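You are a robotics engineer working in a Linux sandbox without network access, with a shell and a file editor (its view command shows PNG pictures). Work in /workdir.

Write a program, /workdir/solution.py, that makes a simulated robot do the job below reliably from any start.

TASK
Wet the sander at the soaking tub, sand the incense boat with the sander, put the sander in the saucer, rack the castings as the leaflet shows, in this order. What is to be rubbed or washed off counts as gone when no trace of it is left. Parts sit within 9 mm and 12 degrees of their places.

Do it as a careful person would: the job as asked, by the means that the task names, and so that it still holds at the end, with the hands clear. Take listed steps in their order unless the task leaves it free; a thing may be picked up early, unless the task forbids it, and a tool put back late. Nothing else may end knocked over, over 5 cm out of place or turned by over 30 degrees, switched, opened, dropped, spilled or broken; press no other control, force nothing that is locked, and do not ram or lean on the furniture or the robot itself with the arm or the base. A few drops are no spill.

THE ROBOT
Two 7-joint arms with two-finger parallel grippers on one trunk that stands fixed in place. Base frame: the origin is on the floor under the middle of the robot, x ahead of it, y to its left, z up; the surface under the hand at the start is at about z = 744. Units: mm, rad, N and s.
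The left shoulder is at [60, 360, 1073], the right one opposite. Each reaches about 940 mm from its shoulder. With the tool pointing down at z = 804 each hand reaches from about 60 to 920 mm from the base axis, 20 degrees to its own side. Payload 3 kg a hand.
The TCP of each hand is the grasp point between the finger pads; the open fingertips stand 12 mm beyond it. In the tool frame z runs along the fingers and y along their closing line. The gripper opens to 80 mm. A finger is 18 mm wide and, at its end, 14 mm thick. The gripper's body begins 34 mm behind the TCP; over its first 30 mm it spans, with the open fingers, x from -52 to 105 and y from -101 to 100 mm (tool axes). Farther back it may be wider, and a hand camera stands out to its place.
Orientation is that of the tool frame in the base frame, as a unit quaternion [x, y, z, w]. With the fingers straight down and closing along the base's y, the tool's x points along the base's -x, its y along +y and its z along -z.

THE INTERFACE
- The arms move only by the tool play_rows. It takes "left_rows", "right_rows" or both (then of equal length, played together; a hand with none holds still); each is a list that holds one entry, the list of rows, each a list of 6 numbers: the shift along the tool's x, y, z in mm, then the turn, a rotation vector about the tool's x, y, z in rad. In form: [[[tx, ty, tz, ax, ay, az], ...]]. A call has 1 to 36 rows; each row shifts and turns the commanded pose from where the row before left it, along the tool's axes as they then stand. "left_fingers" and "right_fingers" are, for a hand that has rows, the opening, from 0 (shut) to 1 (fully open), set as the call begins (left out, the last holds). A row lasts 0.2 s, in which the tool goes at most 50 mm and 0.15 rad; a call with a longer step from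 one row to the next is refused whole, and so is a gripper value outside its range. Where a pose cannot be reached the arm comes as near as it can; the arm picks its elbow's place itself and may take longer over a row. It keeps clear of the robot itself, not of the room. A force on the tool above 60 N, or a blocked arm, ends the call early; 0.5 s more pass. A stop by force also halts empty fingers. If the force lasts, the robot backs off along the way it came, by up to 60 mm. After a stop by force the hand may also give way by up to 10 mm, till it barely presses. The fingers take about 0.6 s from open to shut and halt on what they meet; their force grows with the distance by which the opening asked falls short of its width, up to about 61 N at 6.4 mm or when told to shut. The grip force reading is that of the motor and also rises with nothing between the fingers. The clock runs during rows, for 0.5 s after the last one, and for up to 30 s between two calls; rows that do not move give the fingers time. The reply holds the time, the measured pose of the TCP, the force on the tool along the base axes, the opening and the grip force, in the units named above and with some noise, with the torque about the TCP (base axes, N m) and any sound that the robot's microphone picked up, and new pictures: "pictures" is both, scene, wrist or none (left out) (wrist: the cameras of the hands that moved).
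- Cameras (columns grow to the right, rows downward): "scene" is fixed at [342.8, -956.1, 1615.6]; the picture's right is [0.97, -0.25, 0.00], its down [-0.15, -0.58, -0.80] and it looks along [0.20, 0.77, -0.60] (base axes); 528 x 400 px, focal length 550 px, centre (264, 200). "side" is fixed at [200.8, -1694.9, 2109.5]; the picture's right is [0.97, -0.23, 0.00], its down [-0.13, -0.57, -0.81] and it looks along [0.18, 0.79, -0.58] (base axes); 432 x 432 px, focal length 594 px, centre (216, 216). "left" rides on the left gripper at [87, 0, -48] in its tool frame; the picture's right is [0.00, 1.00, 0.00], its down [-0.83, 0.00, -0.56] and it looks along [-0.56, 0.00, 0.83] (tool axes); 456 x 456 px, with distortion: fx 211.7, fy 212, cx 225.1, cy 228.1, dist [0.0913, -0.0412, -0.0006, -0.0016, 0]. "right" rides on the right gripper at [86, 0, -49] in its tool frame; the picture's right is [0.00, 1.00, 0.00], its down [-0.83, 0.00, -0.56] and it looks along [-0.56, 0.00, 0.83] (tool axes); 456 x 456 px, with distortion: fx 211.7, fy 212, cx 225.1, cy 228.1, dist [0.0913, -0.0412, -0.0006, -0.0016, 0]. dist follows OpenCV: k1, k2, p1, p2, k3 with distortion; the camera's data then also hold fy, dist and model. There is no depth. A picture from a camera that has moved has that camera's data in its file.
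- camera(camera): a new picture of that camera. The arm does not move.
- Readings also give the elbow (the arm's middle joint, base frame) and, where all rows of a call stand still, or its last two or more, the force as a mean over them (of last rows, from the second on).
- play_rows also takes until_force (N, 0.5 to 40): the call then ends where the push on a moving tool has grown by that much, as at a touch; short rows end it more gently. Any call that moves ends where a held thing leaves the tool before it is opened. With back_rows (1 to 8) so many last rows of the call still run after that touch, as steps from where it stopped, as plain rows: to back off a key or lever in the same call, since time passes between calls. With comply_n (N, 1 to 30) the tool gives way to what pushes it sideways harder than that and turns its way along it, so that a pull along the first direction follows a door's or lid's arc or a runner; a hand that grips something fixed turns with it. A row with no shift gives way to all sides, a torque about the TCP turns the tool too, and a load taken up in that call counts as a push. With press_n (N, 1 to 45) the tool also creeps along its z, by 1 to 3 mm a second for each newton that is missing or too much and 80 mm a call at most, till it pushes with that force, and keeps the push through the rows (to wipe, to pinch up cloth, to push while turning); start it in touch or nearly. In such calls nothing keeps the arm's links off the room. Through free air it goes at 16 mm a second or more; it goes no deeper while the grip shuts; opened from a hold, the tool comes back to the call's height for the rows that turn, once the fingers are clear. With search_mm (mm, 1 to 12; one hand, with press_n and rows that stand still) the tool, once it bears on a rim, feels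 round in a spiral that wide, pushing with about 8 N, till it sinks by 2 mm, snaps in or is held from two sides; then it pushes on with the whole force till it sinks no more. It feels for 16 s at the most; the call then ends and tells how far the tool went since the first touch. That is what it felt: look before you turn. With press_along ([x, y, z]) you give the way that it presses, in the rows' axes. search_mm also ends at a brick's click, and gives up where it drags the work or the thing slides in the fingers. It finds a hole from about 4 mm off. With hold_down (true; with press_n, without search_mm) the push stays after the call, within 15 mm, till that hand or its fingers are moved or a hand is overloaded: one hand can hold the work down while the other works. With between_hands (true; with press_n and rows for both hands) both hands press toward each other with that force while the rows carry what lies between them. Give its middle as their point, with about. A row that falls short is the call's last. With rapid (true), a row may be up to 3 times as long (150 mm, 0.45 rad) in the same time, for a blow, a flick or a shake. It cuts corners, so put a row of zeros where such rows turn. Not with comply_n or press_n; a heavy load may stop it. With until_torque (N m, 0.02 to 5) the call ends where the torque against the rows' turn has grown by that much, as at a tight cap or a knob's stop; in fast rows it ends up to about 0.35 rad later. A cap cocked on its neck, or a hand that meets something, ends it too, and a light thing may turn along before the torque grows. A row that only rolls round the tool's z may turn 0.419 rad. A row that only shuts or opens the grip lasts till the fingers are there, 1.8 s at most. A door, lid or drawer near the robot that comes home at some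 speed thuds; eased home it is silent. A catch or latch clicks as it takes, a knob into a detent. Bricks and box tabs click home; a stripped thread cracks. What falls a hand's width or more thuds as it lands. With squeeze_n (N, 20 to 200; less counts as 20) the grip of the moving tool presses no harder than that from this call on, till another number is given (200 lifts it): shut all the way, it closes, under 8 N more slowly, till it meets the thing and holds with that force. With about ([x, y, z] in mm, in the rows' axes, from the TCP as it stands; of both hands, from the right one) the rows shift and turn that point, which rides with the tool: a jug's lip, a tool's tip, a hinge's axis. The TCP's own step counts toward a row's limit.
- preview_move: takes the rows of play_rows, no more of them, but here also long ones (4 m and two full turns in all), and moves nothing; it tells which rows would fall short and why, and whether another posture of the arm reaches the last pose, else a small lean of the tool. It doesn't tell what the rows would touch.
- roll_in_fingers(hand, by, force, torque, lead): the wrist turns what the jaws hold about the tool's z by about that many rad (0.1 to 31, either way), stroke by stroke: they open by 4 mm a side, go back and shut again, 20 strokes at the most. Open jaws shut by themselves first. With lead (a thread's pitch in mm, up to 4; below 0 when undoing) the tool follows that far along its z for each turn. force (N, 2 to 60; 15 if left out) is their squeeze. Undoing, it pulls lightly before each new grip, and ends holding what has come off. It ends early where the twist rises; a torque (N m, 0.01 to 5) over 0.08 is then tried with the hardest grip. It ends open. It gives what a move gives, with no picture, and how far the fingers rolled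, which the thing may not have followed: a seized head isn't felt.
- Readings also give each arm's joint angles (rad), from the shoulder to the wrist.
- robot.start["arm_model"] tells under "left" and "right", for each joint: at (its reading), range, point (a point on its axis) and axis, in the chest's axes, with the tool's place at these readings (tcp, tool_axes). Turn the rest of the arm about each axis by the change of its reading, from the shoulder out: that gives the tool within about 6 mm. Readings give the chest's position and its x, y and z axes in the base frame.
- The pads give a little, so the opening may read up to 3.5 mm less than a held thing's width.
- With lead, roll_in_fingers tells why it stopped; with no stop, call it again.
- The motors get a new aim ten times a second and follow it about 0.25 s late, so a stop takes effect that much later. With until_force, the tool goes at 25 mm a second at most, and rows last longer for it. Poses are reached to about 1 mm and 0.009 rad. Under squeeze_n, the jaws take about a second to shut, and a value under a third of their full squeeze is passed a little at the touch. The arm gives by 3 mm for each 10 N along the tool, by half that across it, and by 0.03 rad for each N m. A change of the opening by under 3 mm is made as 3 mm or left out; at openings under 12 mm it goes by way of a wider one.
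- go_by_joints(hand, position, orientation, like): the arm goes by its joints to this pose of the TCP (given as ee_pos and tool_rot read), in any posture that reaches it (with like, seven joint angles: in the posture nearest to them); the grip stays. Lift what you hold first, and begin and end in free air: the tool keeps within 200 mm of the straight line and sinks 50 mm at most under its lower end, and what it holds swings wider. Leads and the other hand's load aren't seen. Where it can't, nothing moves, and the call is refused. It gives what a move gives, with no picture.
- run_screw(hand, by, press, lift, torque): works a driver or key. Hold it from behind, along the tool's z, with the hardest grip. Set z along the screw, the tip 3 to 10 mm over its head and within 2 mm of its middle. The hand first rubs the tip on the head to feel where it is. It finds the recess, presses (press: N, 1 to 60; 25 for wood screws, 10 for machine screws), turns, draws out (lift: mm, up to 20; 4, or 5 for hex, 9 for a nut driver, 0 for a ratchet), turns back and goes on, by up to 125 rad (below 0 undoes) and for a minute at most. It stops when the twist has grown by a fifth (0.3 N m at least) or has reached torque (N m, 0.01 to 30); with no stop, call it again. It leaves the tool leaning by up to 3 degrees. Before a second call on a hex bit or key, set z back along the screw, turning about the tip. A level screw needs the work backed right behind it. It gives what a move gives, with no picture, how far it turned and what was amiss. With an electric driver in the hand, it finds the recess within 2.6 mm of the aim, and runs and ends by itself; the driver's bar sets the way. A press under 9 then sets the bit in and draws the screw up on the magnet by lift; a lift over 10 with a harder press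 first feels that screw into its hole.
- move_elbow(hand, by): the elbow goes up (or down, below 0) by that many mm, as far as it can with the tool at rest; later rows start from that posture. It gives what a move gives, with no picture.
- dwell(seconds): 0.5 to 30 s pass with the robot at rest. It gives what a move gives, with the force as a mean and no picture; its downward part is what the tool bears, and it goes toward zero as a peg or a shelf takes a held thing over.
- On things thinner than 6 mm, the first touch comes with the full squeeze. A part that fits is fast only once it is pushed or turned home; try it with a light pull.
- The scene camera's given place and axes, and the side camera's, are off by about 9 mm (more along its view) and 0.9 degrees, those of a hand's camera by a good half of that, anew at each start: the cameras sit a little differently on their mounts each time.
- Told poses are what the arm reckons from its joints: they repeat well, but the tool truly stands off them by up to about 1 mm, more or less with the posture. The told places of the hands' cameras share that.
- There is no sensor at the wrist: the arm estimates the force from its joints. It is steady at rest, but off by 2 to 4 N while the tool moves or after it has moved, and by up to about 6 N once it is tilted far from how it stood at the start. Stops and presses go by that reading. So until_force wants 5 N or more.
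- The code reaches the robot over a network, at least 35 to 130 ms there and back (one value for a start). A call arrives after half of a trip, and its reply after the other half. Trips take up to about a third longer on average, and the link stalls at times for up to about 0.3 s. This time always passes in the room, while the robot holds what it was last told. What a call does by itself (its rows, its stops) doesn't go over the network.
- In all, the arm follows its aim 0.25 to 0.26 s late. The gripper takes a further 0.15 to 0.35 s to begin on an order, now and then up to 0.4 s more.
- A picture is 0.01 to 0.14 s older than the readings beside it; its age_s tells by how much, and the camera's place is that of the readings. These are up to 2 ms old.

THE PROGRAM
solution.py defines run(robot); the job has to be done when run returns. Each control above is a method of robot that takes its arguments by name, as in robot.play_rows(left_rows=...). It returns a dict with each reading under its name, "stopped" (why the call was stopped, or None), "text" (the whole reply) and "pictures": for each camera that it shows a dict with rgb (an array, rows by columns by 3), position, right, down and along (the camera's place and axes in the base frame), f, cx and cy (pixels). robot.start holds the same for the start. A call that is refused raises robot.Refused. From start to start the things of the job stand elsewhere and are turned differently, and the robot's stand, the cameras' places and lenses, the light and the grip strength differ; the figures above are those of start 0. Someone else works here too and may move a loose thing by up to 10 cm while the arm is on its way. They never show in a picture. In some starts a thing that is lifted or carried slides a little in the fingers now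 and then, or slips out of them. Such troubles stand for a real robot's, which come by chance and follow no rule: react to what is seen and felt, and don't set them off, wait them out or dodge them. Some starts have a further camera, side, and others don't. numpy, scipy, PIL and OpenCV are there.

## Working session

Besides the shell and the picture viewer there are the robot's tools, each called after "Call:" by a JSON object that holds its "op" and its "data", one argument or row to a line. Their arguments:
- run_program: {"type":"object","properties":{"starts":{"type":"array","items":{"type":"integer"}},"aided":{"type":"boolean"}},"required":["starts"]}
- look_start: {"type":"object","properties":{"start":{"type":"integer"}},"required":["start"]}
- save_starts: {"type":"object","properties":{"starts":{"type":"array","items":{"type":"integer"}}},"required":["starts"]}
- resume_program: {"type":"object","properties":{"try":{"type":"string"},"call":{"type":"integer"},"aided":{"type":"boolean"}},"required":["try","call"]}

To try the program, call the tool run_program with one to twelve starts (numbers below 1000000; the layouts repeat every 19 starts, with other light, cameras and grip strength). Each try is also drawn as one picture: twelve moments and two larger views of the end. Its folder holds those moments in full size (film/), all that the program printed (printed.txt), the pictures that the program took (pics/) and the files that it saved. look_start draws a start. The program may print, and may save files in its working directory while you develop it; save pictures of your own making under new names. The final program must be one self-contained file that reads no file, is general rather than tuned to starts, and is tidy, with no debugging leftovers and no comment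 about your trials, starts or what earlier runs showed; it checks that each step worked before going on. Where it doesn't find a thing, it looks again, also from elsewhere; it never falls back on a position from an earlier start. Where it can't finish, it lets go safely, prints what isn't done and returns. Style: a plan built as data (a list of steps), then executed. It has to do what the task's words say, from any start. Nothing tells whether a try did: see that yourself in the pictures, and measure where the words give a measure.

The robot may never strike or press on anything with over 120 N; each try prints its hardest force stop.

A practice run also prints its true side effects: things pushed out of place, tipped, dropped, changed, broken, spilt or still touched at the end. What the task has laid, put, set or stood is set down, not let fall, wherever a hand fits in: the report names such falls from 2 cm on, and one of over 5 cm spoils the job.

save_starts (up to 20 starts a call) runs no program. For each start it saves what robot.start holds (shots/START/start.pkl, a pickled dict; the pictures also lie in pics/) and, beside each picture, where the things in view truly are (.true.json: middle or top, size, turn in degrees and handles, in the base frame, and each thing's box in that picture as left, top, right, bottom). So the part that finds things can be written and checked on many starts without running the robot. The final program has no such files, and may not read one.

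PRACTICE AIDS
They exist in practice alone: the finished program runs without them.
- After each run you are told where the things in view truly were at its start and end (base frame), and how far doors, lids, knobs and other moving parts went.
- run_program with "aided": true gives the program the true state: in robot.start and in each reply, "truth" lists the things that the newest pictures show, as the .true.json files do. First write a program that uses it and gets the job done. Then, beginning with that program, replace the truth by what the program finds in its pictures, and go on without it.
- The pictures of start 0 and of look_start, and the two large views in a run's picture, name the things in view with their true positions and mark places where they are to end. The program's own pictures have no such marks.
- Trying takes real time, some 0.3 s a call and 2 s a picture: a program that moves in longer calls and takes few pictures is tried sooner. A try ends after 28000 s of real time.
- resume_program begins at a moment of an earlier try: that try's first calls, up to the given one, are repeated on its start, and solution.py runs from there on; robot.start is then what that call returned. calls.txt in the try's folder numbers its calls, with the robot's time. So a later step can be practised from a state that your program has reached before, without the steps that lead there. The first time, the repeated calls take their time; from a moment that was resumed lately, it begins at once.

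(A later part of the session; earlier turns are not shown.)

```bash
cd /workdir; cat src/e_grasps.py src/f_bench.py
```

```text
# ---------------------------------------------------------------- grasps

# `tool` is the tool's pose in the thing's frame; `risk` is the cost of each mm that it is carried so.
Grasp = namedtuple("Grasp", "tool width cost risk")
LEANS = np.array([0, -10, 10, -20, 20, -30, 30]) * DEG
STEEPEST_LEAN = 61 * DEG
FINGER_ROOM = 15


def grasp(x, y, z, heading, lean, width, cost=0.0, risk=0.0):
    return Grasp(pointing(x, y, z, heading, lean), width, cost, risk)


def spun(chosen, yaw):
    return chosen._replace(tool=pose(yaw=yaw) @ chosen.tool)


def alike(a, b):
    distance, angle = apart(a.tool, b.tool)
    return distance < 5 and angle < 5 * DEG


def around(count):
    return np.arange(count) * 2 * PI / count


def variants(frame, count):
    return [frame @ pose(yaw=yaw) for yaw in around(count)]


def all_round(name, heading, width, depths):
    """Grasps from all round one closing line, by which a thing that has tipped over is stood up again."""
    centre, grasps = pose(0, 0, SHAPES[name].height / 2, heading), []
    core = apply(inverse(centre), SHAPES[name].solids[0].points).max(0) - depths
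    for quarter, lean in itertools.product(around(4), np.array([0, 15, 30, 37, 45, 53, 60, 75]) * DEG):
        tool = pointing(0, 0, 0, 0, quarter + lean)
        tool[:3, 3] = core * (-3 * tool[:3, 2]).clip(-1, 1)
        grasps.append(Grasp(centre @ tool, width, 2, 0.03))
    return grasps


def pot_grasps(name, width, lying_width):
    """A pot is taken by its top, however it lies; the less deep, the less far it should be carried."""
    upright, lying, inverted = RESTS[name]
    height = SHAPES[name].height
    tops = [(upright, height, PI / 2, width, 0), (inverted, height, PI / 2, width, 0),
            (lying, width, PI / 2, height, 3), (lying, width, -PI / 2, height, 3)]
    if name == "cube pot":
        tops += [(lying, width, 0, width, 0), (lying, width, PI, width, 0)]
    depths = [(3, 1, 0), (-3, 3, 0.04), (-5.5, 8, 0.1), (9, 0.4, 0), (14, 0, 0)]
    return all_round(name, 0, lying_width, (21, 0, 12)) + [
        Grasp(inverse(rest) @ pointing(0, 0, top - depth, heading, lean), span, cost + by_the_lip, risk)
        for rest, top, heading, span, by_the_lip in tops for lean in np.clip(LEANS, -25 * DEG, 25 * DEG)
        for depth, cost, risk in (depths[:3] if by_the_lip else depths)]


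def askew(grasps):
    """Leaves out the grasps that lay the pads square on a round wall, where they can cling."""
    return [g for g in grasps if abs(g.tool[2, 1]) > 0.5 or abs(g.tool[2, 0] * g.tool[2, 2]) > 0.1]


GRASPS = {
    "sander": [grasp(x, 0, 33, heading, lean, width, cost) for lean in LEANS
               for x, heading, width, cost in ((0, 0, 41, 0), (-23, 0, 41, 2), (23, 0, 41, 2), (0, PI / 2, 68, 3))]
    + all_round("sander", 0, 41, (14, 0, 12)) + all_round("sander", PI / 2, 68, (12, 0, 12)),
    "boat": [grasp(x, 0, 21 + 7 * abs(lean), heading, lean, 2 * BOAT_RADIUS, (x / 22) ** 2)
             for x in (0, -22, 22, -37, 37) for heading in around(2) for lean in LEANS]
    + [grasp(-BOAT_REACH - 25 * math.cos(a), -25 * math.sin(a), 23 + 7 * abs(lean), a + turn, lean, 6.5, 5, 0.02)
       for a in (0, -PI / 6, PI / 6, -PI / 3, PI / 3) for turn in (PI / 2, -PI / 2) for lean in LEANS[:3]],
    **dict.fromkeys(("taper pot", "second taper pot"), askew(pot_grasps("taper pot", 50, 50))),
    "cube pot": pot_grasps("cube pot", 48, 48),
    "six-sided pot": pot_grasps("six-sided pot", 50, 57),
}
TOUCHES = [grasp(0, 0, 8, heading, lean, -FINGER_ROOM) for heading in around(12) for lean in LEANS[:3]]
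# How many ways round a thing can be turned that come to the same, for a grasp or in its seat.
WAYS = {name: SHAPES[name].symmetry or 16 for name in CARRIED} | {"sander": 2}

# At the sanding station x runs along the boat, from the hand that holds it to the hand that sands.
# The hands lean apart to make room for their wrists.  All through a stroke the sander's face spans
# the boat from its middle to beyond its end, so that no edge of the sander can catch on the rim.
HOLDS = [grasp(-40, 0, 18, 0, -lean * DEG, 2 * BOAT_RADIUS, cost) for lean, cost in ((26, 0), (20, 4))]
SANDING_GRASPS = [grasp(11, 0, 31, PI, -lean * DEG, 41, cost) for lean, cost in ((20, 0), (14, 0.7), (7, 5))]
STROKE_NEAR, STROKE_FAR, STROKE_SIDE = 31, 49, 12


def skin(part):
    """Points all over a part with eight corners, sparser toward the wrist."""
    grid = part.reshape(2, 2, 2, 3)
    spacing = 9 + 0.002 * part[:, 2].max() ** 2
    for _ in range(3):
        grid = np.linspace(grid[0], grid[1], 2 + int(np.abs(grid[1] - grid[0]).max() / spacing), axis=2)
    outer = np.ones(grid.shape[:3], bool)
    outer[1:-1, 1:-1, 1:-1] = False
    return grid[outer]


HAND_POINTS = np.vstack([skin(part) for part in HAND_PARTS])


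@functools.lru_cache
def finger_points(opening):
    return np.vstack(finger_parts(min(opening, WIDE_OPEN)))


# ---------------------------------------------------------------- the bench

Leg = namedtuple("Leg", "hand grasp target")
Station = namedtuple("Station", "hand frame hold sanding")
LEAFLET_ROOM = solid(ANY, on_leaflet(oblong(424, 301, 2)), block((-212, 212), (110,), (0, 267)))
WALL_BEHIND_LEAFLET = 100
HOLLOW = {"tub": (9, 0.37), "saucer": (6, 0.0)}
FLOORS = {"tub": TUB_FLOOR, "saucer": SAUCER_FLOOR, "drainer": RIBS}
LEG_COST = 4
WORK_AREA = (np.array([280.0, -700.0]), np.array([1150.0, 600.0]))


def standing_box(points):
    """The upright box with rounded corners around some points: its top's pose, half sizes and radius."""
    flat = cv2.convexHull(points[:, :2].astype(np.float32))
    centre, sizes, angle = cv2.minAreaRect(flat)
    radius = min(math.sqrt(max(sizes[0] * sizes[1] - cv2.contourArea(flat), 0) / (4 - PI)), min(sizes) / 2)
    return pose(*centre, points[:, 2].max(), angle * DEG), np.array(sizes) / 2, radius


class Bench:
    """What is known of the things on the bench, and what room they leave."""

    def __init__(self):
        self.level = 744.0
        self.places = {}
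        self.border = None
        self.mishaps = []

    def mark_border(self):
        """The bench top is known to be there under the things and between them."""
        self.border = ConvexHull(np.vstack([apply(frame, SHAPES[name].solids[0].points)[:, :2]
                                            for name, frame in self.places.items()]))

    def area(self):
        return (self.border.min_bound - 30, self.border.max_bound + 30) if self.border else WORK_AREA

    def supposing(self, name, frame=None):
        """The bench as it would be with a thing somewhere else, or without it."""
        other = copy.copy(self)
        other.places = {key: place for key, place in {**self.places, name: frame}.items() if place is not None}
        return other

    def beyond(self, points):
        return (points[..., :2] @ self.border.equations[:, :2].T + self.border.equations[:, 2]).max(-1)

    def under(self, point):
        """The thing that bears whatever stands at a point, if any, and the height at which it does."""
        for name, floor in FLOORS.items():
            if name in self.places:
                x, y, _ = apply(inverse(self.places[name]), point[None])[0]
                outline = cv2.convexHull(SHAPES[name].solids[0].points[:, :2].astype(np.float32))
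                if cv2.pointPolygonTest(outline, (x, y), False) > 0:
                    pocketed = name == "drainer" and math.dist((x, y), POCKET) < 5
                    return name, self.level + (POCKET_FLOOR if pocketed else floor)
        return None, self.level

    def room(self, *ignored):
        """A function that gives the least gap between sets of points and the things."""
        boxes = [(*standing_box(apply(frame, body.points)), HOLLOW.get(name)) for name, frame in self.places.items()
                 if name not in ignored + ("leaflet",) for body in SHAPES[name].solids]

        def gap(points):
            flat = points.reshape(-1, 3).astype(np.float32)
            least = np.full(len(flat), 60, np.float32)
            for top, half, radius, hollow in boxes:
                close = np.flatnonzero((flat[:, 2] < top[2, 3] + 60) & (abs(flat[:, 1] - top[1, 3]) < half.sum() + 60))
                x, y, z = apply(inverse(top), flat[close]).T
                x, y = np.abs(x) - half[0] + radius, np.abs(y) - half[1] + radius
                aside = np.hypot(x.clip(0), y.clip(0)) + np.maximum(x, y).clip(None, 0) - radius
                if hollow:
                    aside = np.maximum(aside, -aside - hollow[0] + hollow[1] * z.clip(None, 0))
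                distance = np.hypot(aside.clip(0), z.clip(0)) + np.maximum(aside, z).clip(None, 0)
                least[close] = np.minimum(least[close], distance)
            if "leaflet" in self.places:
                local = apply(inverse(self.places["leaflet"]), flat)
                sheet = (LEAFLET_ROOM.planes[:, :3] @ local.T + LEAFLET_ROOM.planes[:, 3:]).max(0)
                least = np.minimum(least, np.minimum(sheet - 3, WALL_BEHIND_LEAFLET - local[:, 1]))
            return least.reshape(points.shape[:-1]).min(-1)
        return gap

    def costs(self, frames, grasps, *ignored):
        """For each pose of a thing, each hand and each grasp: how awkward it is to hold it so."""
        gap, tools = self.room(*ignored), np.array([g.tool for g in grasps])
        bodies = apply(tools, HAND_POINTS)
        fingers = apply(tools, np.array([finger_points(g.width + FINGER_ROOM) for g in grasps]))
        out = np.array([[strain(hand, frame @ tools) for hand in HANDS] for frame in frames])
        for frame, cost in zip(frames, out):
            lean = np.arccos((-tools[:, :3, 2] @ frame[2, :3]).clip(-1, 1))
            fair = (lean < STEEPEST_LEAN) & (np.abs(tools[:, :3, 1] @ frame[2, :3]) < 0.37)
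            cost += np.where(fair, 1.25 * lean + 8 * (lean - 0.8).clip(0), np.inf)
            for hand, tool in self.mishaps:
                cost[HANDS.index(hand)] += 5 * (np.abs(frame @ tools - tool)[:, :2] < [0.2, 0.2, 0.2, 15]).all((1, 2))
            able = np.isfinite(cost).any(0)
            if able.any():
                body = apply(frame, bodies[able])
                clear = np.minimum(gap(body), body[..., 2].min(-1) - self.level)
                unseen = (self.beyond(body[:, HAND_POINTS[:, 2] > -160][:, ::7]).max(-1) - 25).clip(0) / 40
                cost[:, able] += penalty(clear, 2, 15) + penalty(gap(apply(frame, fingers[able])), 1, 5) + unseen
                wrists = np.array([wrist_points(hand, frame @ tools[able]) for hand in HANDS])
                clear = np.minimum(gap(wrists), wrists[..., 2].min(-1) - self.level)
                cost[:, able] += penalty(clear, WRIST_SKIN + 8, 5)
        return out

    def allows(self, hand, name, frame, chosen):
        return self.costs([frame], [chosen], name)[0, HANDS.index(hand), 0] < np.inf

    def handling(self, name, frames, grasps):
        """The costs for a thing turned whichever way round is best, and that turn."""
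        turns = around(WAYS[name])
        costs = self.costs(frames, [spun(g, turn) for g in grasps for turn in turns], name)
        costs = costs.reshape(len(frames), len(HANDS), len(grasps), -1)
        return costs.min(-1), turns[costs.argmin(-1)]

    def free_spots(self, count, spacing, name, *ignored):
        """Points on the bench top with room for a thing, the roomiest first."""
        points = block(*(np.arange(a, b, 10) for a, b in zip(self.border.min_bound, self.border.max_bound)),
                       [self.level])
        gap = self.room(name, *ignored)
        ring = disc(SHAPES[name].solids[0].points[:, 1].max(), 0, sides=12)
        roomy = np.minimum(gap(points[:, None] + ring), -2 * self.beyond(points[:, None] + ring).max(-1) + 20)
        roomy[np.linalg.norm(points - self.places["tub"][:3, 3], axis=1) < TUB_RADIUS] = 0
        spots = []
        while len(spots) < count and roomy.max() > 12:
            spots.append(points[roomy.argmax()])
            roomy[np.linalg.norm(points - spots[-1], axis=1) < spacing] = 0
        return spots

    def crowding(self, frames, name, *ignored):
        """The cost of leaving a thing at each of these poses."""
        points = apply(np.array(frames), outline_points(name))
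        return penalty(self.room(name, *ignored)(points), 6, 12) + penalty(-self.beyond(points).max(-1), -10, 5)

    def stopovers(self, name, tipped=False):
        """Poses where a thing can be left in order to take it anew."""
        spots = self.free_spots(20, 45, name)
        if name in POTS:
            spots += list(apply(self.places["tub"], block((-30, 0, 30), (-30, 0, 30), [TUB_FLOOR])))
        lies = [pose(yaw=yaw / WAYS[name]) for yaw in around(max(12 // WAYS[name], 1))]
        if tipped:
            lies += [pose(yaw=yaw) @ rest for rest in RESTS[name][1:] for yaw in around(8)]
        frames = [pose(*spot) @ lie for spot in spots for lie in lies]
        return list(itertools.compress(frames, self.crowding(frames, name) < np.inf)) if frames else []

    def route(self, name, goals, hands, begun=None):
        """The next leg of the easiest way to one of the goals, if there is one.

        A thing that is already held has `begun` a leg, whose target is where it is now.
        """
        grasps = GRASPS[name] + ([begun.grasp] if begun else [])
        fee = np.array([[g.cost if hand in hands else np.inf for g in grasps] for hand in HANDS], float)
        risks = np.array([g.risk for g in grasps])
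        if begun:
            start, first, first_turns = begun.target, np.full(fee.shape, np.inf), np.zeros(fee.shape)
            first[HANDS.index(begun.hand), -1], fee[:, -1] = 0, np.inf
        else:
            start = self.places[name]
            (first,), (first_turns,) = self.handling(name, [start], grasps)
            first += fee
        others = self.room(name, *FIXTURES)
        goals = [goal for goal in goals if others(apply(goal, outline_points(name))) > 3]
        if not goals or first.min() == np.inf:
            return None

        def best(frames, onward, turns):
            ways = np.linalg.norm(np.array(frames)[:, :2, 3] - start[:2, 3], axis=1)[:, None, None]
            total = first + onward + ways * (risks + 0.001)
            at, hand, chosen = np.unravel_index(total.argmin(), total.shape)
            turn = first_turns[hand, chosen]
            target = frames[at] @ pose(yaw=turns[at, hand, chosen] - turn)
            return total.min(), Leg(HANDS[hand], spun(grasps[chosen], turn), target)

        at_goals, goal_turns = self.handling(name, goals, grasps)
        cost, leg = best(goals, at_goals, goal_turns)
        for tipped, bearable in ((False, 2.5 * LEG_COST), (True, 10 * LEG_COST)):
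            if cost > bearable and at_goals.min() < np.inf and (stops := self.stopovers(name, tipped)):
                (at_stops, stop_turns), at_end = self.handling(name, stops, grasps), at_goals.min(0)
                stay = self.crowding(stops, name) + LEG_COST
                for _ in range(4):
                    onward = at_stops + (stay + (at_stops + fee + 300 * risks + at_end).min((1, 2)))[:, None, None]
                    at_end = np.minimum(at_end, onward.min(0))
                cost, leg = best(goals + stops, np.r_[at_goals, onward], np.r_[goal_turns, stop_turns])
        return leg if cost < np.inf else None

    def dragging(self, name, hands):
        """How a thing can be drawn by its top to where it has more room: the hand, its pose and the shift."""
        frame, gap = self.places[name], self.room(name)
        outline = apply(frame, outline_points(name))
        top = pose(*middle(name, frame)[:2], outline[:, 2].max())
        shifts = [pose(*step) for step in np.vstack([disc(20, 0), disc(40, 0)]) if gap(outline + step / 2) > 0]
        if not shifts or not hands:
            return None
        costs = self.costs([top] + [shift @ top for shift in shifts], TOUCHES, name)[:, list(map(HANDS.index, hands))]
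        total = costs[0] + costs[1:] + 5 * self.crowding([shift @ frame for shift in shifts], name)[:, None, None]
        at, hand, touch = np.unravel_index(total.argmin(), total.shape)
        return (hands[hand], top @ TOUCHES[touch].tool, shifts[at]) if total.min() < np.inf else None

    def station_costs(self, frames, sander_hand, holds, sandings):
        """For each pose of the boat, each hold on it and each grasp of the sander: how awkward the work is."""
        sands, ignored = HANDS.index(sander_hand), ("boat", "sander")
        corners = [[frame @ pose(x, y, SHAPES["boat"].height) for frame in frames]
                   for x in (STROKE_NEAR, STROKE_FAR) for y in (STROKE_SIDE, -STROKE_SIDE)]
        holding = self.costs(frames, holds, *ignored)[:, 1 - sands] + [g.cost for g in holds]
        sanding = np.max([self.costs(each, sandings, *ignored)[:, sands] for each in corners], axis=0)
        gaps = self.room(*ignored)(apply(np.array(corners), outline_points("sander"))).min(0)
        across = np.array([frame[1, 0] * SIDE[sander_hand] for frame in frames])
        uncrossed = PI - np.abs(wrap(np.array([yaw_of(f) - bearing(OTHER[sander_hand], f[:3, 3]) for f in frames])))
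        lying = (penalty(gaps, 2, 5) + penalty(across, 0.4, 0.5) + penalty(uncrossed, 0.95, 0.3)
                 + self.crowding(frames, *ignored))
        return holding[:, :, None] + sanding[:, None] + [g.cost for g in sandings] + lying[:, None, None]

    def dips(self):
        """The poses of the sander with its face under the water."""
        return variants(raised(self.places["tub"], WATER - 10), 24)

    def stations(self, hands, sandings):
        """Where the boat could lie for one of these hands to sand it while the other holds it, best first."""
        spots, options = self.free_spots(90, 22, "boat", "sander"), []
        for hand in hands:
            frames = [pose(*spot, SIDE[hand] * PI / 2 + turn * DEG) for spot in spots for turn in range(-60, 61, 15)]
            frames = [frame for frame, cost in zip(frames, self.crowding(frames, "boat", "sander")) if cost < np.inf]
            fetching = self.costs(self.dips(), sandings, "sander").min(0)[HANDS.index(hand)]
            if "sander" in self.places:
                taking = self.costs(variants(self.places["sander"], 2), sandings, "sander").min(0)
                fetching += taking[HANDS.index(hand)].clip(0, 2.5 * LEG_COST)
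            if frames and fetching.min() < np.inf:
                in_the_way = (self.crowding(frames, "boat") - self.crowding(frames, "boat", "sander")).clip(0, 2)
                total = self.station_costs(frames, hand, HOLDS, sandings) + in_the_way[:, None, None] + fetching
                options += [(total[i, j, k], Station(hand, frames[i], HOLDS[j], sandings[k]))
                            for i, j, k in np.argwhere(total < np.inf)]
        return [station for _, station in sorted(options, key=lambda option: option[0])]
```

```bash
cd /workdir; cat src/b_shapes.py src/g_sight.py
```

```text
# ---------------------------------------------------------------- shapes

# How the inside of an outline differs from its outside: lighter, redder, yellower.
LIGHT, DARK, ANY = (1.0, 0.0, 0.0), (-1.0, 0.0, 0.0), (0.0, 0.0, 0.0)
RED, YELLOW, BLUE, SLATE = (0.0, 0.6, 0.15), (0.0, 0.15, 0.45), (0.0, -0.25, -0.3), (-0.3, -1.2, -0.6)

Solid = namedtuple("Solid", "points planes cue")
Loop = namedtuple("Loop", "points normal cue")
Shape = namedtuple("Shape", "solids loops symmetry height")


def disc(radius, z, x=0.0, y=0.0, sides=24, stretch=1.0):
    a = PI / 2 + np.arange(sides) * 2 * PI / sides
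    return np.c_[x + radius * np.cos(a), y + stretch * radius * np.sin(a), np.full(sides, z)]


def oblong(length, width, z, cut=0.0, x=0.0, y=0.0):
    a, b = length / 2, width / 2
    half = [(a, b - cut), (a - cut, b), (cut - a, b), (-a, b - cut)] if cut else [(a, b), (-a, b)]
    return np.array([(x + s * u, y + s * v, z) for s in (1, -1) for u, v in half])


def stadium(reach, radius, z):
    a = np.linspace(-PI / 2, PI / 2, 11)
    end = np.c_[reach + radius * np.cos(a), radius * np.sin(a), np.full(len(a), z)]
    return np.vstack([end, end * [-1, -1, 1]])


def solid(cue, *outlines):
    """The convex body around some outlines."""
    points = np.vstack(outlines)
    return Solid(points, np.unique(ConvexHull(points).equations.round(3), axis=0), cue)


def loop(cue, points):
    """A flat outline, seen from the side from which it runs anticlockwise."""
    return Loop(points, unit(np.cross(points, np.roll(points, -1, 0)).sum(0)), cue)


def pot(outline, height, symmetry):
    """A pot that stands mouth down; outline(inset, z) is its cross-section."""
    body = solid(LIGHT, outline(0, 0), outline(0, height - 2), outline(1.5, height))
    loops = [loop(LIGHT, outline(1, height)), loop(LIGHT, outline(0, 0)[::-1]), loop(DARK, outline(6, 0)[::-1])]
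    return Shape([body], loops, symmetry, height)


def on_leaflet(points):
    return apply(pose(0, -95, 2) @ turned(rx=62 * DEG) @ pose(0, 148.5), points)


TUB_RADIUS, TUB_FLOOR, WATER = 151, 4, 32
DECK, RIBS, POCKET_FLOOR, SAUCER_FLOOR = 16, 18, 13, 3.5
POCKET = (-45.5, -42)
PEGS = [(-88, 47, 72), (88, 47, 72), (0, 47, 48), (88, -42, 58)]
BOAT_REACH, BOAT_RADIUS = 37, 28

SHAPES = {
    "tub": Shape([solid(BLUE, disc(118, 0, sides=48), disc(TUB_RADIUS, 79, sides=48), disc(151, 81, sides=48))],
                 [loop(ANY, disc(143, 79, sides=48))], 0, 83),
    "saucer": Shape([solid(RED, oblong(114, 74, 0, 12), oblong(117, 77, 14, 12), oblong(104, 64, 16, 10))],
                    [loop(DARK, oblong(107.5, 68, 14.5, 10))], 2, 16),
    "drainer": Shape(
        [solid(SLATE, oblong(260, 175, 0, 8), oblong(260, 175, DECK, 8))]
        + [solid(YELLOW, disc(13, DECK, x, y, 16), disc(13, top - 13, x, y, 16), disc(6, top, x, y, 16))
           for x, y, top in PEGS],
        [loop(DARK, oblong(238, 5.5, DECK, y=y)) for y in (28, 66)]
        + [loop(DARK, oblong(5.5, 70, DECK, x=x, y=-42)) for x in (69, 107)]
        + [loop(DARK, oblong(137, 63, DECK, 17, *POCKET))], 1, 72),
    "leaflet": Shape([solid(LIGHT, on_leaflet(oblong(420, 297, 0)), on_leaflet(oblong(420, 297, -2)))],
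                     [loop(DARK, on_leaflet(oblong(134, 90, 0, 4, 126, -82)))], 1, 265),
    "sander": Shape(
        [solid(DARK, oblong(69, 41.5, 0, 1), oblong(69, 41.5, 9, 1), oblong(66.5, 39.5, 37, 2), oblong(64, 35, 40, 2))],
        [loop(LIGHT, np.array([(-8, -8.5, 40), (-8, 8.7, 40), (-11.7, 8.7, 40), (-19.3, -2, 40), (-19.3, -5, 40),
                               (-12, -5, 40), (-12, -8.5, 40)]))]
        + [loop(LIGHT, disc(6.2, 40, x, 0, 12, 1.46)) for x in (0.4, 13.5)], 1, 40),
    "boat": Shape([solid(ANY, stadium(BOAT_REACH, 27.5, 0), stadium(BOAT_REACH, 28.4, 19))],
                  [loop(LIGHT, stadium(BOAT_REACH, 28.4, 19)), loop(DARK, stadium(BOAT_REACH, 22.2, 20)),
                   loop(LIGHT, disc(12.5, 19.5, BOAT_REACH, sides=20)),
                   loop(DARK, disc(6.8, 19.5, BOAT_REACH, sides=14))], 1, 20),
    "taper pot": pot(lambda inset, z: disc(25 - inset, z), 68, 0),
    "cube pot": pot(lambda inset, z: oblong(48 - 2 * inset, 48 - 2 * inset, z, 3.5), 44, 4),
    "six-sided pot": pot(lambda inset, z: disc((25 - inset) / math.cos(PI / 6), z, sides=6), 54, 6),
}
SHAPES["second taper pot"] = SHAPES["taper pot"]
POTS = ("taper pot", "second taper pot", "cube pot", "six-sided pot")
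CARRIED = ("sander", "boat") + POTS
FIXTURES = ("tub", "leaflet", "drainer", "saucer")


def middle(name, frame):
    return frame[:3, 3] + frame[:3, 2] * SHAPES[name].height / 2


def resting(name, *quarter_turns):
    """The pose in which a thing, tipped about x and y, lies on the plane z = 0 with its middle over the origin."""
    frame = turned(*np.multiply(quarter_turns, PI / 2)) @ pose(z=-SHAPES[name].height / 2)
    return raised(frame, -apply(frame, SHAPES[name].solids[0].points)[:, 2].min())


TIPPED = {"sander": [(1, 0), (-1, 0), (2, 0), (0, 1), (0, -1)], **dict.fromkeys(POTS, [(0, 1), (0, 2)])}
RESTS = {name: [pose()] + [resting(name, *way) for way in TIPPED.get(name, [])] for name in SHAPES}
AFLOAT = {"sander": [raised(resting("sander", way, 0), 10) for way in (0.5, 1.5)]}


@functools.lru_cache
def outline_points(name):
    """Points around the foot and the top of a thing."""
    corners = SHAPES[name].solids[0].points
    return np.vstack([corners, (corners + np.roll(corners, 1, 0)) / 2, corners * [0, 1, 1]])


def block(xs, ys, zs):
    return np.array(list(itertools.product(xs, ys, zs)), float)


def finger_parts(opening):
    """Corner points of the fingers' convex parts, in the tool frame."""
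    w = opening / 2
    parts = [block((-9, 9), (w, w + 14.5), (12, -7)),
             np.vstack([block((-9, 9), (w + 4, w + 15), (-7,)), block((-10.5, 10.5), (w + 8, w + 26), (-24,))]),
             block((-10.5, 10.5), (w + 2, w + 26), (-24, -34))]
    return parts + [part * [1, -1, 1] for part in parts]


BACK_BOX_X, BACK_BOX_Z = 53, 47
HAND_PARTS = [
    np.vstack([block((-19, 19), (-96, 96), (-34,)), block((-27, 27), (-104, 104), (-100,))]),
    block((-BACK_BOX_X, -20), (-17, 17), (-BACK_BOX_Z, -83)),
    apply(pose(95, 0, -61) @ turned(ry=-34 * DEG), block((-14, 14), (-14, 14), (14, -14))),
    apply(pose(55, 0, -82) @ turned(ry=-22 * DEG), block((-32, 32), (-6, 6), (6, -6))),
    block((-44, 44), (-90, 90), (-105, -150)),
]


# ---------------------------------------------------------------- finding things

SURE = 0.5


def drift(name, a, b):
    """How far the outline of a thing moves between two poses, turns that leave it the same aside."""
    symmetry, change = SHAPES[name].symmetry, inverse(a) @ b
    turn = wrap(yaw_of(change), 2 * PI / symmetry) if symmetry else 0.0
    return np.linalg.norm(change[:3, 3]) + math.hypot(turn, tilt_of(change)) * span_of(SHAPES[name]) / 3


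def lie_of(name, frame):
    """The resting pose of a thing that has the same side up."""
    return max((each for rest in RESTS[name] for each in variants(rest, WAYS.get(name, 1))),
               key=lambda each: each[2, :3] @ frame[2, :3])


def about_middle(name, frame, change):
    """A thing's pose after a change that turns it about its own middle."""
    centre = pose(*middle(name, frame))
    return centre @ change @ inverse(centre) @ frame


def near(point, reach):
    return point[:2] - reach, point[:2] + reach


def best_of(results):
    return max(results, key=lambda result: result[-1])


def crusted(view, frame):
    """Whether crust shows on the rim of the boat's half toward +x: it is mottled and yellower than the rest."""
    run = np.linspace(0, 2 * BOAT_REACH + PI * 26, 156)
    along, angle = np.minimum(run, run[::-1]).clip(0, BOAT_REACH), ((run - BOAT_REACH) / 26).clip(0, PI)

    def colours(*radii):
        points = np.array([np.c_[along + r * np.sin(angle), r * np.cos(angle), 0 * run] for r in radii])
        return view.sample(view.project(apply(raised(frame, SHAPES["boat"].height), points))).mean(0)

    rim, inside = colours(25, 25.7, 26.4), colours(14, 16, 18)
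    mottle = np.abs(gaussian_filter1d(rim[:, 0], 0.8) - gaussian_filter1d(rim[:, 0], 2.2))
    yellow = rim[:, 2] - (inside[:, 2] + np.median(inside[:, 2])) / 2
    return np.any((np.median(mottle.reshape(6, -1), 1) > 0.005) & (np.median(yellow.reshape(6, -1), 1) > 0.022))


class Sight:
    """Keeps the places on the bench true to the pictures."""

    def __init__(self, bench):
        self.bench = bench
        self.views = {}

    def hider(self, name, through_water=False):
        """A function that tells which points of a thing are out of sight, behind the others or under water."""
        murk = 0 if through_water or SHAPES[name].height < WATER else WATER + 2
        others = {other: frame for other, frame in self.bench.places.items() if other not in (name, "saucer")}
        tub = others.pop("tub", None)
        screens = [(body, frame) for other, frame in others.items() for body in SHAPES[other].solids]

        def hide(points, eye):
            out = hidden(points, eye, screens)
            if tub is None:
                return out
            local = apply(inverse(tub), points)
            inside = np.hypot(local[:, 0], local[:, 1]) < TUB_RADIUS - 25
            ray = apply(inverse(tub), eye[None]) - local
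            at_rim = local + ray * ((SHAPES["tub"].height - local[:, 2:]) / ray[:, 2:]).clip(0)
            sunk = (local[:, 2] < murk) | (np.hypot(at_rim[:, 0], at_rim[:, 1]) > TUB_RADIUS - 10)
            return out | np.where(inside, sunk, hidden(points, eye, [(SHAPES["tub"].solids[0], tub)]))
        return hide

    def support(self, name, frame):
        return self.bench.under(middle(name, frame))[1] if name in CARRIED else self.bench.level

    def rested(self, name, frame):
        """The pose with the thing lying flat, on its lowest face, on whatever is under it."""
        lie = lie_of(name, frame)
        return pose(*middle(name, frame)[:2], self.support(name, frame), yaw_of(frame @ inverse(lie))) @ lie

    def possible(self, name, frame):
        """Whether a thing could be at a pose without being sunk in the bench or in something else."""
        return name in FIXTURES or (self.bench.room(name, *FLOORS)(middle(name, frame)[None]) > 3
                                    and apply(frame, outline_points(name))[:, 2].min() > self.bench.level - 6)

    def guesses(self, name, views, area, rest, shunned):
        """Rough poses in an area for a thing that lies like `rest`, away from some points."""
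        found = []
        for view, level in itertools.product(views, {self.bench.level, self.bench.level + DECK * (name in CARRIED)}):
            for guess in scan(view, SHAPES[name], raised(rest, level), *area, 3):
                frame = raised(guess, self.support(name, guess) - level)
                if (abs(frame[2, 3] - guess[2, 3]) < 6 and all(drift(name, frame, other) > 6 for other in found)
                        and all(math.dist(middle(name, frame), point) > 28 for point in shunned)
                        and self.possible(name, frame)):
                    found.append(frame)
        return found

    def search(self, name, views, area=WORK_AREA, rests=(pose(),), freedom=FLAT, shunned=()):
        """The pose in an area that best explains the views, and how well it does."""
        shape, hide = SHAPES[name], self.hider(name)
        slack = 3 + span_of(shape) / 40
        found = sorted((fit(views, shape, guess, freedom, (slack, slack / 2), hide)
                        for rest in rests for guess in self.guesses(name, views, area, rest, shunned)),
                       key=lambda result: -result[1])
        if not found:
            return None, 0.0
        finalists = [frame for frame, _ in found[:2]] + [found[0][0] @ pose(yaw=PI)]
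        return best_of(fit(views, shape, frame, freedom, hide=hide) for frame in finalists)

    def note(self, name, frame, views):
        """Takes a new pose for a thing; what stood on it is taken to have moved along."""
        if name in FLOORS and drift(name, frame, self.bench.places.get(name, frame)) > 15:
            shift = frame @ inverse(self.bench.places[name])
            for other in CARRIED:
                if other in self.bench.places and self.bench.under(middle(other, self.bench.places[other]))[0] == name:
                    self.bench.places[other] = shift @ self.bench.places[other]
        self.bench.places[name], self.views[name] = frame, views[-4:]

    def score(self, name, views):
        """How well the views bear out the place noted for a thing."""
        if name not in self.bench.places:
            return 0.0
        return agreement(matches_in(views, SHAPES[name], self.bench.places[name], 1.5, self.hider(name)))

    def merit(self, name, frame, views):
        """How well the outline and the marks of a thing agree with the views."""
        dry, wet = (matches_in(views, SHAPES[name], frame, 1.5, self.hider(name, deep)) for deep in (False, True))
        return agreement(dry) + (marks_seen(dry, SHAPES[name]) + marks_seen(wet, SHAPES[name]) - 0.8) / 4

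    def confirm(self, name, views):
        """Looks for a thing in fresh views, first where it should be and then around there, on the same face."""
        shape, hide, known = SHAPES[name], self.hider(name), self.bench.places[name]
        frame, score = best_of(fit(views, shape, known, slacks=SLACKS[first:], hide=hide) for first in (0, 2))
        if score < SURE + 0.1 or drift(name, frame, known) > 6:
            rival = self.search(name, views, near(middle(name, known), 150), [lie_of(name, known)])
            frame, score = rival if rival[1] > score + 0.05 else (frame, score)
        if score < SURE + 0.1 * (name in POTS and drift(name, frame, known) > 6):
            return False
        if name in POTS:
            flipped = frame @ pose(z=shape.height) @ turned(rx=PI)
            frame = flipped if self.merit(name, flipped, views) > self.merit(name, frame, views) + 0.1 else frame
        if name in FIXTURES and drift(name, frame, known) < 6:
            joint = fit(self.views[name] + views, shape, frame, slacks=SLACKS[2:], hide=hide)[0]
            if fit(views, shape, joint, slacks=(), hide=hide)[1] > 0.7 * score:
                frame, views = joint, self.views[name] + views
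        self.note(name, frame, views)
        return True

    def inspect(self, name, rough, views):
        """Tells from close views all round on which face a thing lies, or how it leans or floats."""
        shape, hide, point = SHAPES[name], self.hider(name), middle(name, rough)

        def best_fit(frames, freedom):
            fitted = (fit(views, shape, frame, freedom, (9, 7) + SLACKS, hide)[0] for frame in frames)
            return best_of((frame, self.merit(name, frame, views)) for frame in fitted)

        starts = [self.rested(name, pose(*point) @ rest) for rest in RESTS[name]]
        starts += [self.search(name, views, near(point, 40), [rest])[0] for rest in RESTS[name]]
        frame, merit = best_fit([about_middle(name, start, pose(yaw=yaw))
                                 for start in starts if start is not None for yaw in around(8)], FLAT)
        tips = [raised(turned(*way * axis * PI / 4), lift) for axis in frame[:3, :3].T for way in (-1, 0, 1)
                for lift in (8, 18, 30) if merit < SURE + 0.2]
        propped, gain = best_fit([frame, rough] + [about_middle(name, frame, tip) for tip in tips], LOOSE)
        if gain > merit + 0.1:
            frame, merit = propped, gain
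        if merit < SURE + 0.1 or not self.possible(name, frame):
            return False
        self.note(name, frame, views)
        return True

    def missing(self, view):
        """The things that ought to show well in a view and don't."""
        names = []
        for name, frame in self.bench.places.items():
            hide = self.hider(name)
            match = match_edges(view, SHAPES[name], frame, 1.5, hide)
            if match and match.share > 0.45 and math.dist(frame[:3, 3], view.told[:3, 3]) < 400:
                if fit([view], SHAPES[name], frame, slacks=SLACKS[2:], hide=hide)[1] < SURE - 0.15:
                    names.append(name)
        return names

    def refine(self, views, slacks):
        """Brings the cameras' mounts, the things' places and the bench's height into agreement."""
        places = self.bench.places
        for slack in slacks:
            self.bench.level += adjust(views, places, {name: self.hider(name) for name in places}, slack)
        places.update({name: self.rested(name, frame) for name, frame in places.items()})

    def take_stock(self, views):
        """Finds whatever shows in the views, the large things first."""
        places = self.bench.places
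        if not places:
            frame, score = self.search("tub", views, freedom=np.diag([30, 30, 10, 0, 0, 0]))
            if score < SURE - 0.1:
                return
            self.bench.level, places["tub"] = frame[2, 3], frame
        elif len(places) > 3:
            self.refine(views, (9, 7, 5, 4))
        for name in FIXTURES + ("sander", "boat"):
            if self.score(name, views) < SURE + 0.15:
                area = near(places["tub"][:3, 3], 480) if name == "leaflet" else WORK_AREA
                frame, score = self.search(name, views, area)
                if score > max(self.score(name, views), SURE - 0.1):
                    places[name] = self.rested(name, frame)
        self.refine(views, (9, 7, 5, 4, 4, 3, 3, 2))
        for name in [name for name in places if name != "tub" and self.score(name, views) < SURE]:
            del places[name]
        area = near(places["tub"][:3, 3], 120)
        while missing := [name for name in POTS if name not in places]:
            name, frame, score = best_of((name, *self.search(name, views, area)) for name in missing)
            if score < SURE:
                break
            places[name] = frame
        self.refine(views, (4, 3, 2, 1.5))
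        self.views = {name: sorted(views, key=lambda view: -math.dist(view.tool[:3, 3], frame[:3, 3]))[-4:]
                      for name, frame in places.items()}

    def in_hand(self, name, held, view):
        """The grasp as the hand's camera shows it; the held thing is then masked in the view."""
        frame = view.tool @ inverse(held.tool)
        x, y, z = view.tool[:3, :3].T
        swing = np.r_[np.cross(y, frame[:3, 3] - view.tool[:3, 3]), y]
        freedom = np.c_[np.r_[8 * x, 0, 0, 0], np.r_[0.3 * y, 0, 0, 0], np.r_[8 * z, 0, 0, 0], 0.1 * swing]
        guesses = [view.tool @ pose(z=slid) @ turned(ry=swung) @ inverse(held.tool)
                   for slid in (0, 5, 10) for swung in (0, -0.15, 0.15, -0.3, 0.3)]
        results = [fit([view], SHAPES[name], guess, freedom, hide=self.hider(name)) for guess in guesses]
        frame, score = best_of([(results[0][0], results[0][1] + 0.04)] + results)
        view.cover([apply(frame, SHAPES[name].solids[0].points)])
        return held._replace(tool=inverse(frame) @ view.tool) if score > SURE - 0.1 else held

    def clinging(self, name, held, view):
        """The finger, -1 or 1 along the tool's y, on which a thing still hangs after it was let go; else 0."""
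        def score(side):
            frame = view.tool @ pose(y=side * (view.opening - held.width) / 2) @ inverse(held.tool)
            return fit([view], SHAPES[name], frame, LOOSE / 10, SLACKS[2:])[1]

        return best_of([(0, max(self.score(name, [view]), SURE)), (-1, score(-1)), (1, score(1))])[0]
```

```bash
cd /workdir; cat dev/build.sh dev/debug.py dev/lg.sh; ls; ls runs | tail -15; dev/lg.sh 067_86 130 160
```

```text
#!/bin/bash
cd /workdir; cat src/*.py > solution.py
[ "$1" = final ] || cat dev/debug.py >> solution.py
python3 -m pyflakes solution.py 2>/dev/null | head; python3 -c "import solution"; wc -l solution.py


# ======== development only
import pickle, time, traceback
_NAMES={'soaking tub':'tub','incense boat':'boat','peg drainer':'drainer','drainer leaflet':'leaflet'}
_S={'t':0,'truth':[],'n':0,'pic':0}
def _fm(f): return f"({f[0,3]:.1f},{f[1,3]:.1f},{f[2,3]:.1f},{yaw_of(f)/DEG:.0f})"+(f" T{tilt_of(f)/DEG:.0f}" if tilt_of(f)>.02 else '')
_LOG=[]
def _log(*a): _LOG.append(' '.join(map(str,(f"[{_S['n']} t{_S['t']:.0f}]",)+a)))
_print=print
def print(*a,**k): _print(f"[{_S['n']}]",*a,**k); _log('PRINT',*a)
def _err(name,f):
    c=[t for t in _S['truth'] if 'centre' in t and _NAMES.get(t['name'],t['name'])==name.replace('second ','')]
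    if not c or f is None: return ''
    mid=apply(f,np.array([[0,0,SHAPES[name].height/2]]))[0]
    t=min(c,key=lambda t:math.dist(t['centre'],mid)); sy=SHAPES[name].symmetry
    return f"err {np.round(mid-t['centre'],1).tolist()} {wrap(yaw_of(f)-t['yaw']*DEG,2*PI/sy)/DEG if sy else 0:.1f} tilt {t['tilt']}"
class _Rec:
    def __init__(s,r): s.r=r; s.start=r.start; s.Refused=r.Refused; s.log=[]
    def __getattr__(s,k):
        def f(**kw):
            out=getattr(s.r,k)(**kw); _S['n']+=1; s.log.append((k,kw,{a:b for a,b in out.items() if a!='pictures'}))
            _S['t']=out.get('t',_S['t'])
            if k=='camera': _S['truth']=out.get('truth',[])
            if out.get('stopped') and 'until_force' not in kw: _log('STOP',out['stopped'][:200])
            elif out.get('stopped') and 'force on the tool changed' not in out['stopped']: _log('STOP',out['stopped'][:200])
            if 'sound' in out.get('text',''): _log('SOUND',[l for l in out['text'].split('\n') if 'sound' in l])
            return out
        return f
def _wrap(cls,name,after=None,before=None):
    old=getattr(cls,name)
    def new(self,*a,**k):
        if before: before(self,*a,**k)
        out=old(self,*a,**k)
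        if after: after(self,out,*a,**k)
        return out
    setattr(cls,name,new)
def _conf(s,out,name,views):
    f=s.bench.places.get(name)
    _log('  confirm',name,out,f is not None and _fm(f),f is not None and round(fit(views,SHAPES[name],f,slacks=(),hide=s.hider(name))[1],2),_err(name,f))
    _S.setdefault('seen',[]).append((_S['n'],name,views[-1],dict(s.bench.places)))
_wrap(Sight,'confirm',_conf)
_wrap(Sight,'inspect',lambda s,out,n,r,v:_log('  inspect',n,out,out and _fm(s.bench.places[n]),out and round(s.merit(n,s.bench.places[n],v),2),out and _err(n,s.bench.places[n])))
_wrap(Handler,'make_way',None,lambda s,n,g:(_log('make way',n),pickle.dump((s.bench.places,s.bench.level,s.bench.border,{h:(l.name,tuple(l.grasp)) for h,l in s.loads.items()}),open('way.pkl','wb'))))
_wrap(Sight,'search',lambda s,out,name,*a,**k:_S.get('stock') and _log('    search',name,out[0] is not None and _fm(out[0]),round(out[1],2)))
def _stock(s,out,views):
    _log('stock level',round(s.bench.level,1),*[f"{n[:5]}{_fm(f)}{fit(views,SHAPES[n],f,slacks=(),hide=s.hider(n))[1]:.2f}" for n,f in s.bench.places.items()]); _S['stock']=len(views)>10
    _log('mounts',*[np.round(_S['arms'].mounts[h],1) for h in ('right','left')])
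_wrap(Sight,'take_stock',_stock)
_wrap(Arms,'__init__',lambda s,*a:_S.update(arms=s))
def _inh(s,out,name,held,view):
    d=inverse(held.tool)@out.tool
    _log('  in hand',name,'kept' if out is held else '',np.round(d[:3,3],1).tolist(),round(math.asin(d[0,2])/DEG,1),_err(name,view.tool@inverse(out.tool)))
    _S.setdefault('seen',[]).append((_S['n'],name,view,{name:view.tool@inverse(out.tool)}))
_wrap(Sight,'in_hand',_inh)
_wrap(Handler,'take',lambda s,out,h,n,g:_log('  took',out,s.arms.opening(h)),lambda s,h,n,g:_log('take',h,n,f"w{g.width} z{g.tool[2,3]-SHAPES[n].height:.0f} l{math.acos(np.clip(-(s.bench.places[n]@g.tool)[2,2],-1,1))/DEG:.0f}"))
_wrap(Handler,'set_down',None,lambda s,h,t:_log('set down',h,_fm(t)))
_wrap(Handler,'lower',lambda s,out,h,f:_log('  lowered',round(out,1),s.arms.readings[h+'_force']))
def _st(s,out):
    out=s.station
    if _S.get('st') is not out: _log('station',out.hand,_fm(out.frame),[round(math.asin(g.tool[2,0])/DEG) for g in out[2:]]); _S['st']=out
_wrap(Job,'choose_station',_st)
_wrap(Job,'sand_half',lambda s,out,end:_log('sanded',round(end)),lambda s,end:_log('sand half',round(end)))
_wrap(Job,'smooth',lambda s,out,h,end:_log('smooth',out))
_run=run
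def run(robot):
    rec=_Rec(robot)
    try: _run(rec)
    except Exception: traceback.print_exc(file=__import__('sys').stdout)
    _log('end cpu',round(time.process_time())); open('log.txt','w').write('\n'.join(_LOG)+'\n')
    pickle.dump(({a:b for a,b in robot.start.items() if a!='pictures'},rec.log),open('log.pkl','wb'))
#!/bin/bash
# lg.sh RUN a b : log lines between calls
awk -v a=$2 -v b=$3 '{n=substr($1,2)+0; if(n>=a&&n<=b) print substr($0,1,170)}' /workdir/runs/${1/_/_start}/log.txt
dev
pics
runs
shots
solution.py
src
start0
view
064_start72
065_start72
066_start72
067_start76
067_start77
067_start78
067_start79
067_start80
067_start81
067_start82
067_start83
067_start84
067_start85
067_start86
067_start91
[131 t389]   in hand boat  [0.2, -0.4, -0.2] 0.2 
[135 t397]   lowered -0.3 [0.6, -1.2, 1.7]
[140 t402]   confirm boat True (585.5,-80.8,730.7,-135) 0.91 
[147 t420]   in hand sander  [0.3, -0.0, 0.0] 0.1 
[147 t420]   confirm tub True (525.7,217.6,730.7,174) 0.67 
[152 t434] sand half 0
[154 t440] STOP stopped in row 20 (right hand): the held thing left the tool; the commanded pose is now the measured one
[154 t440] PRINT sand the incense boat: the right hand fell short: stopped in row 20 (right hand): the held thing left the tool; the commanded pose is now the measured on
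```

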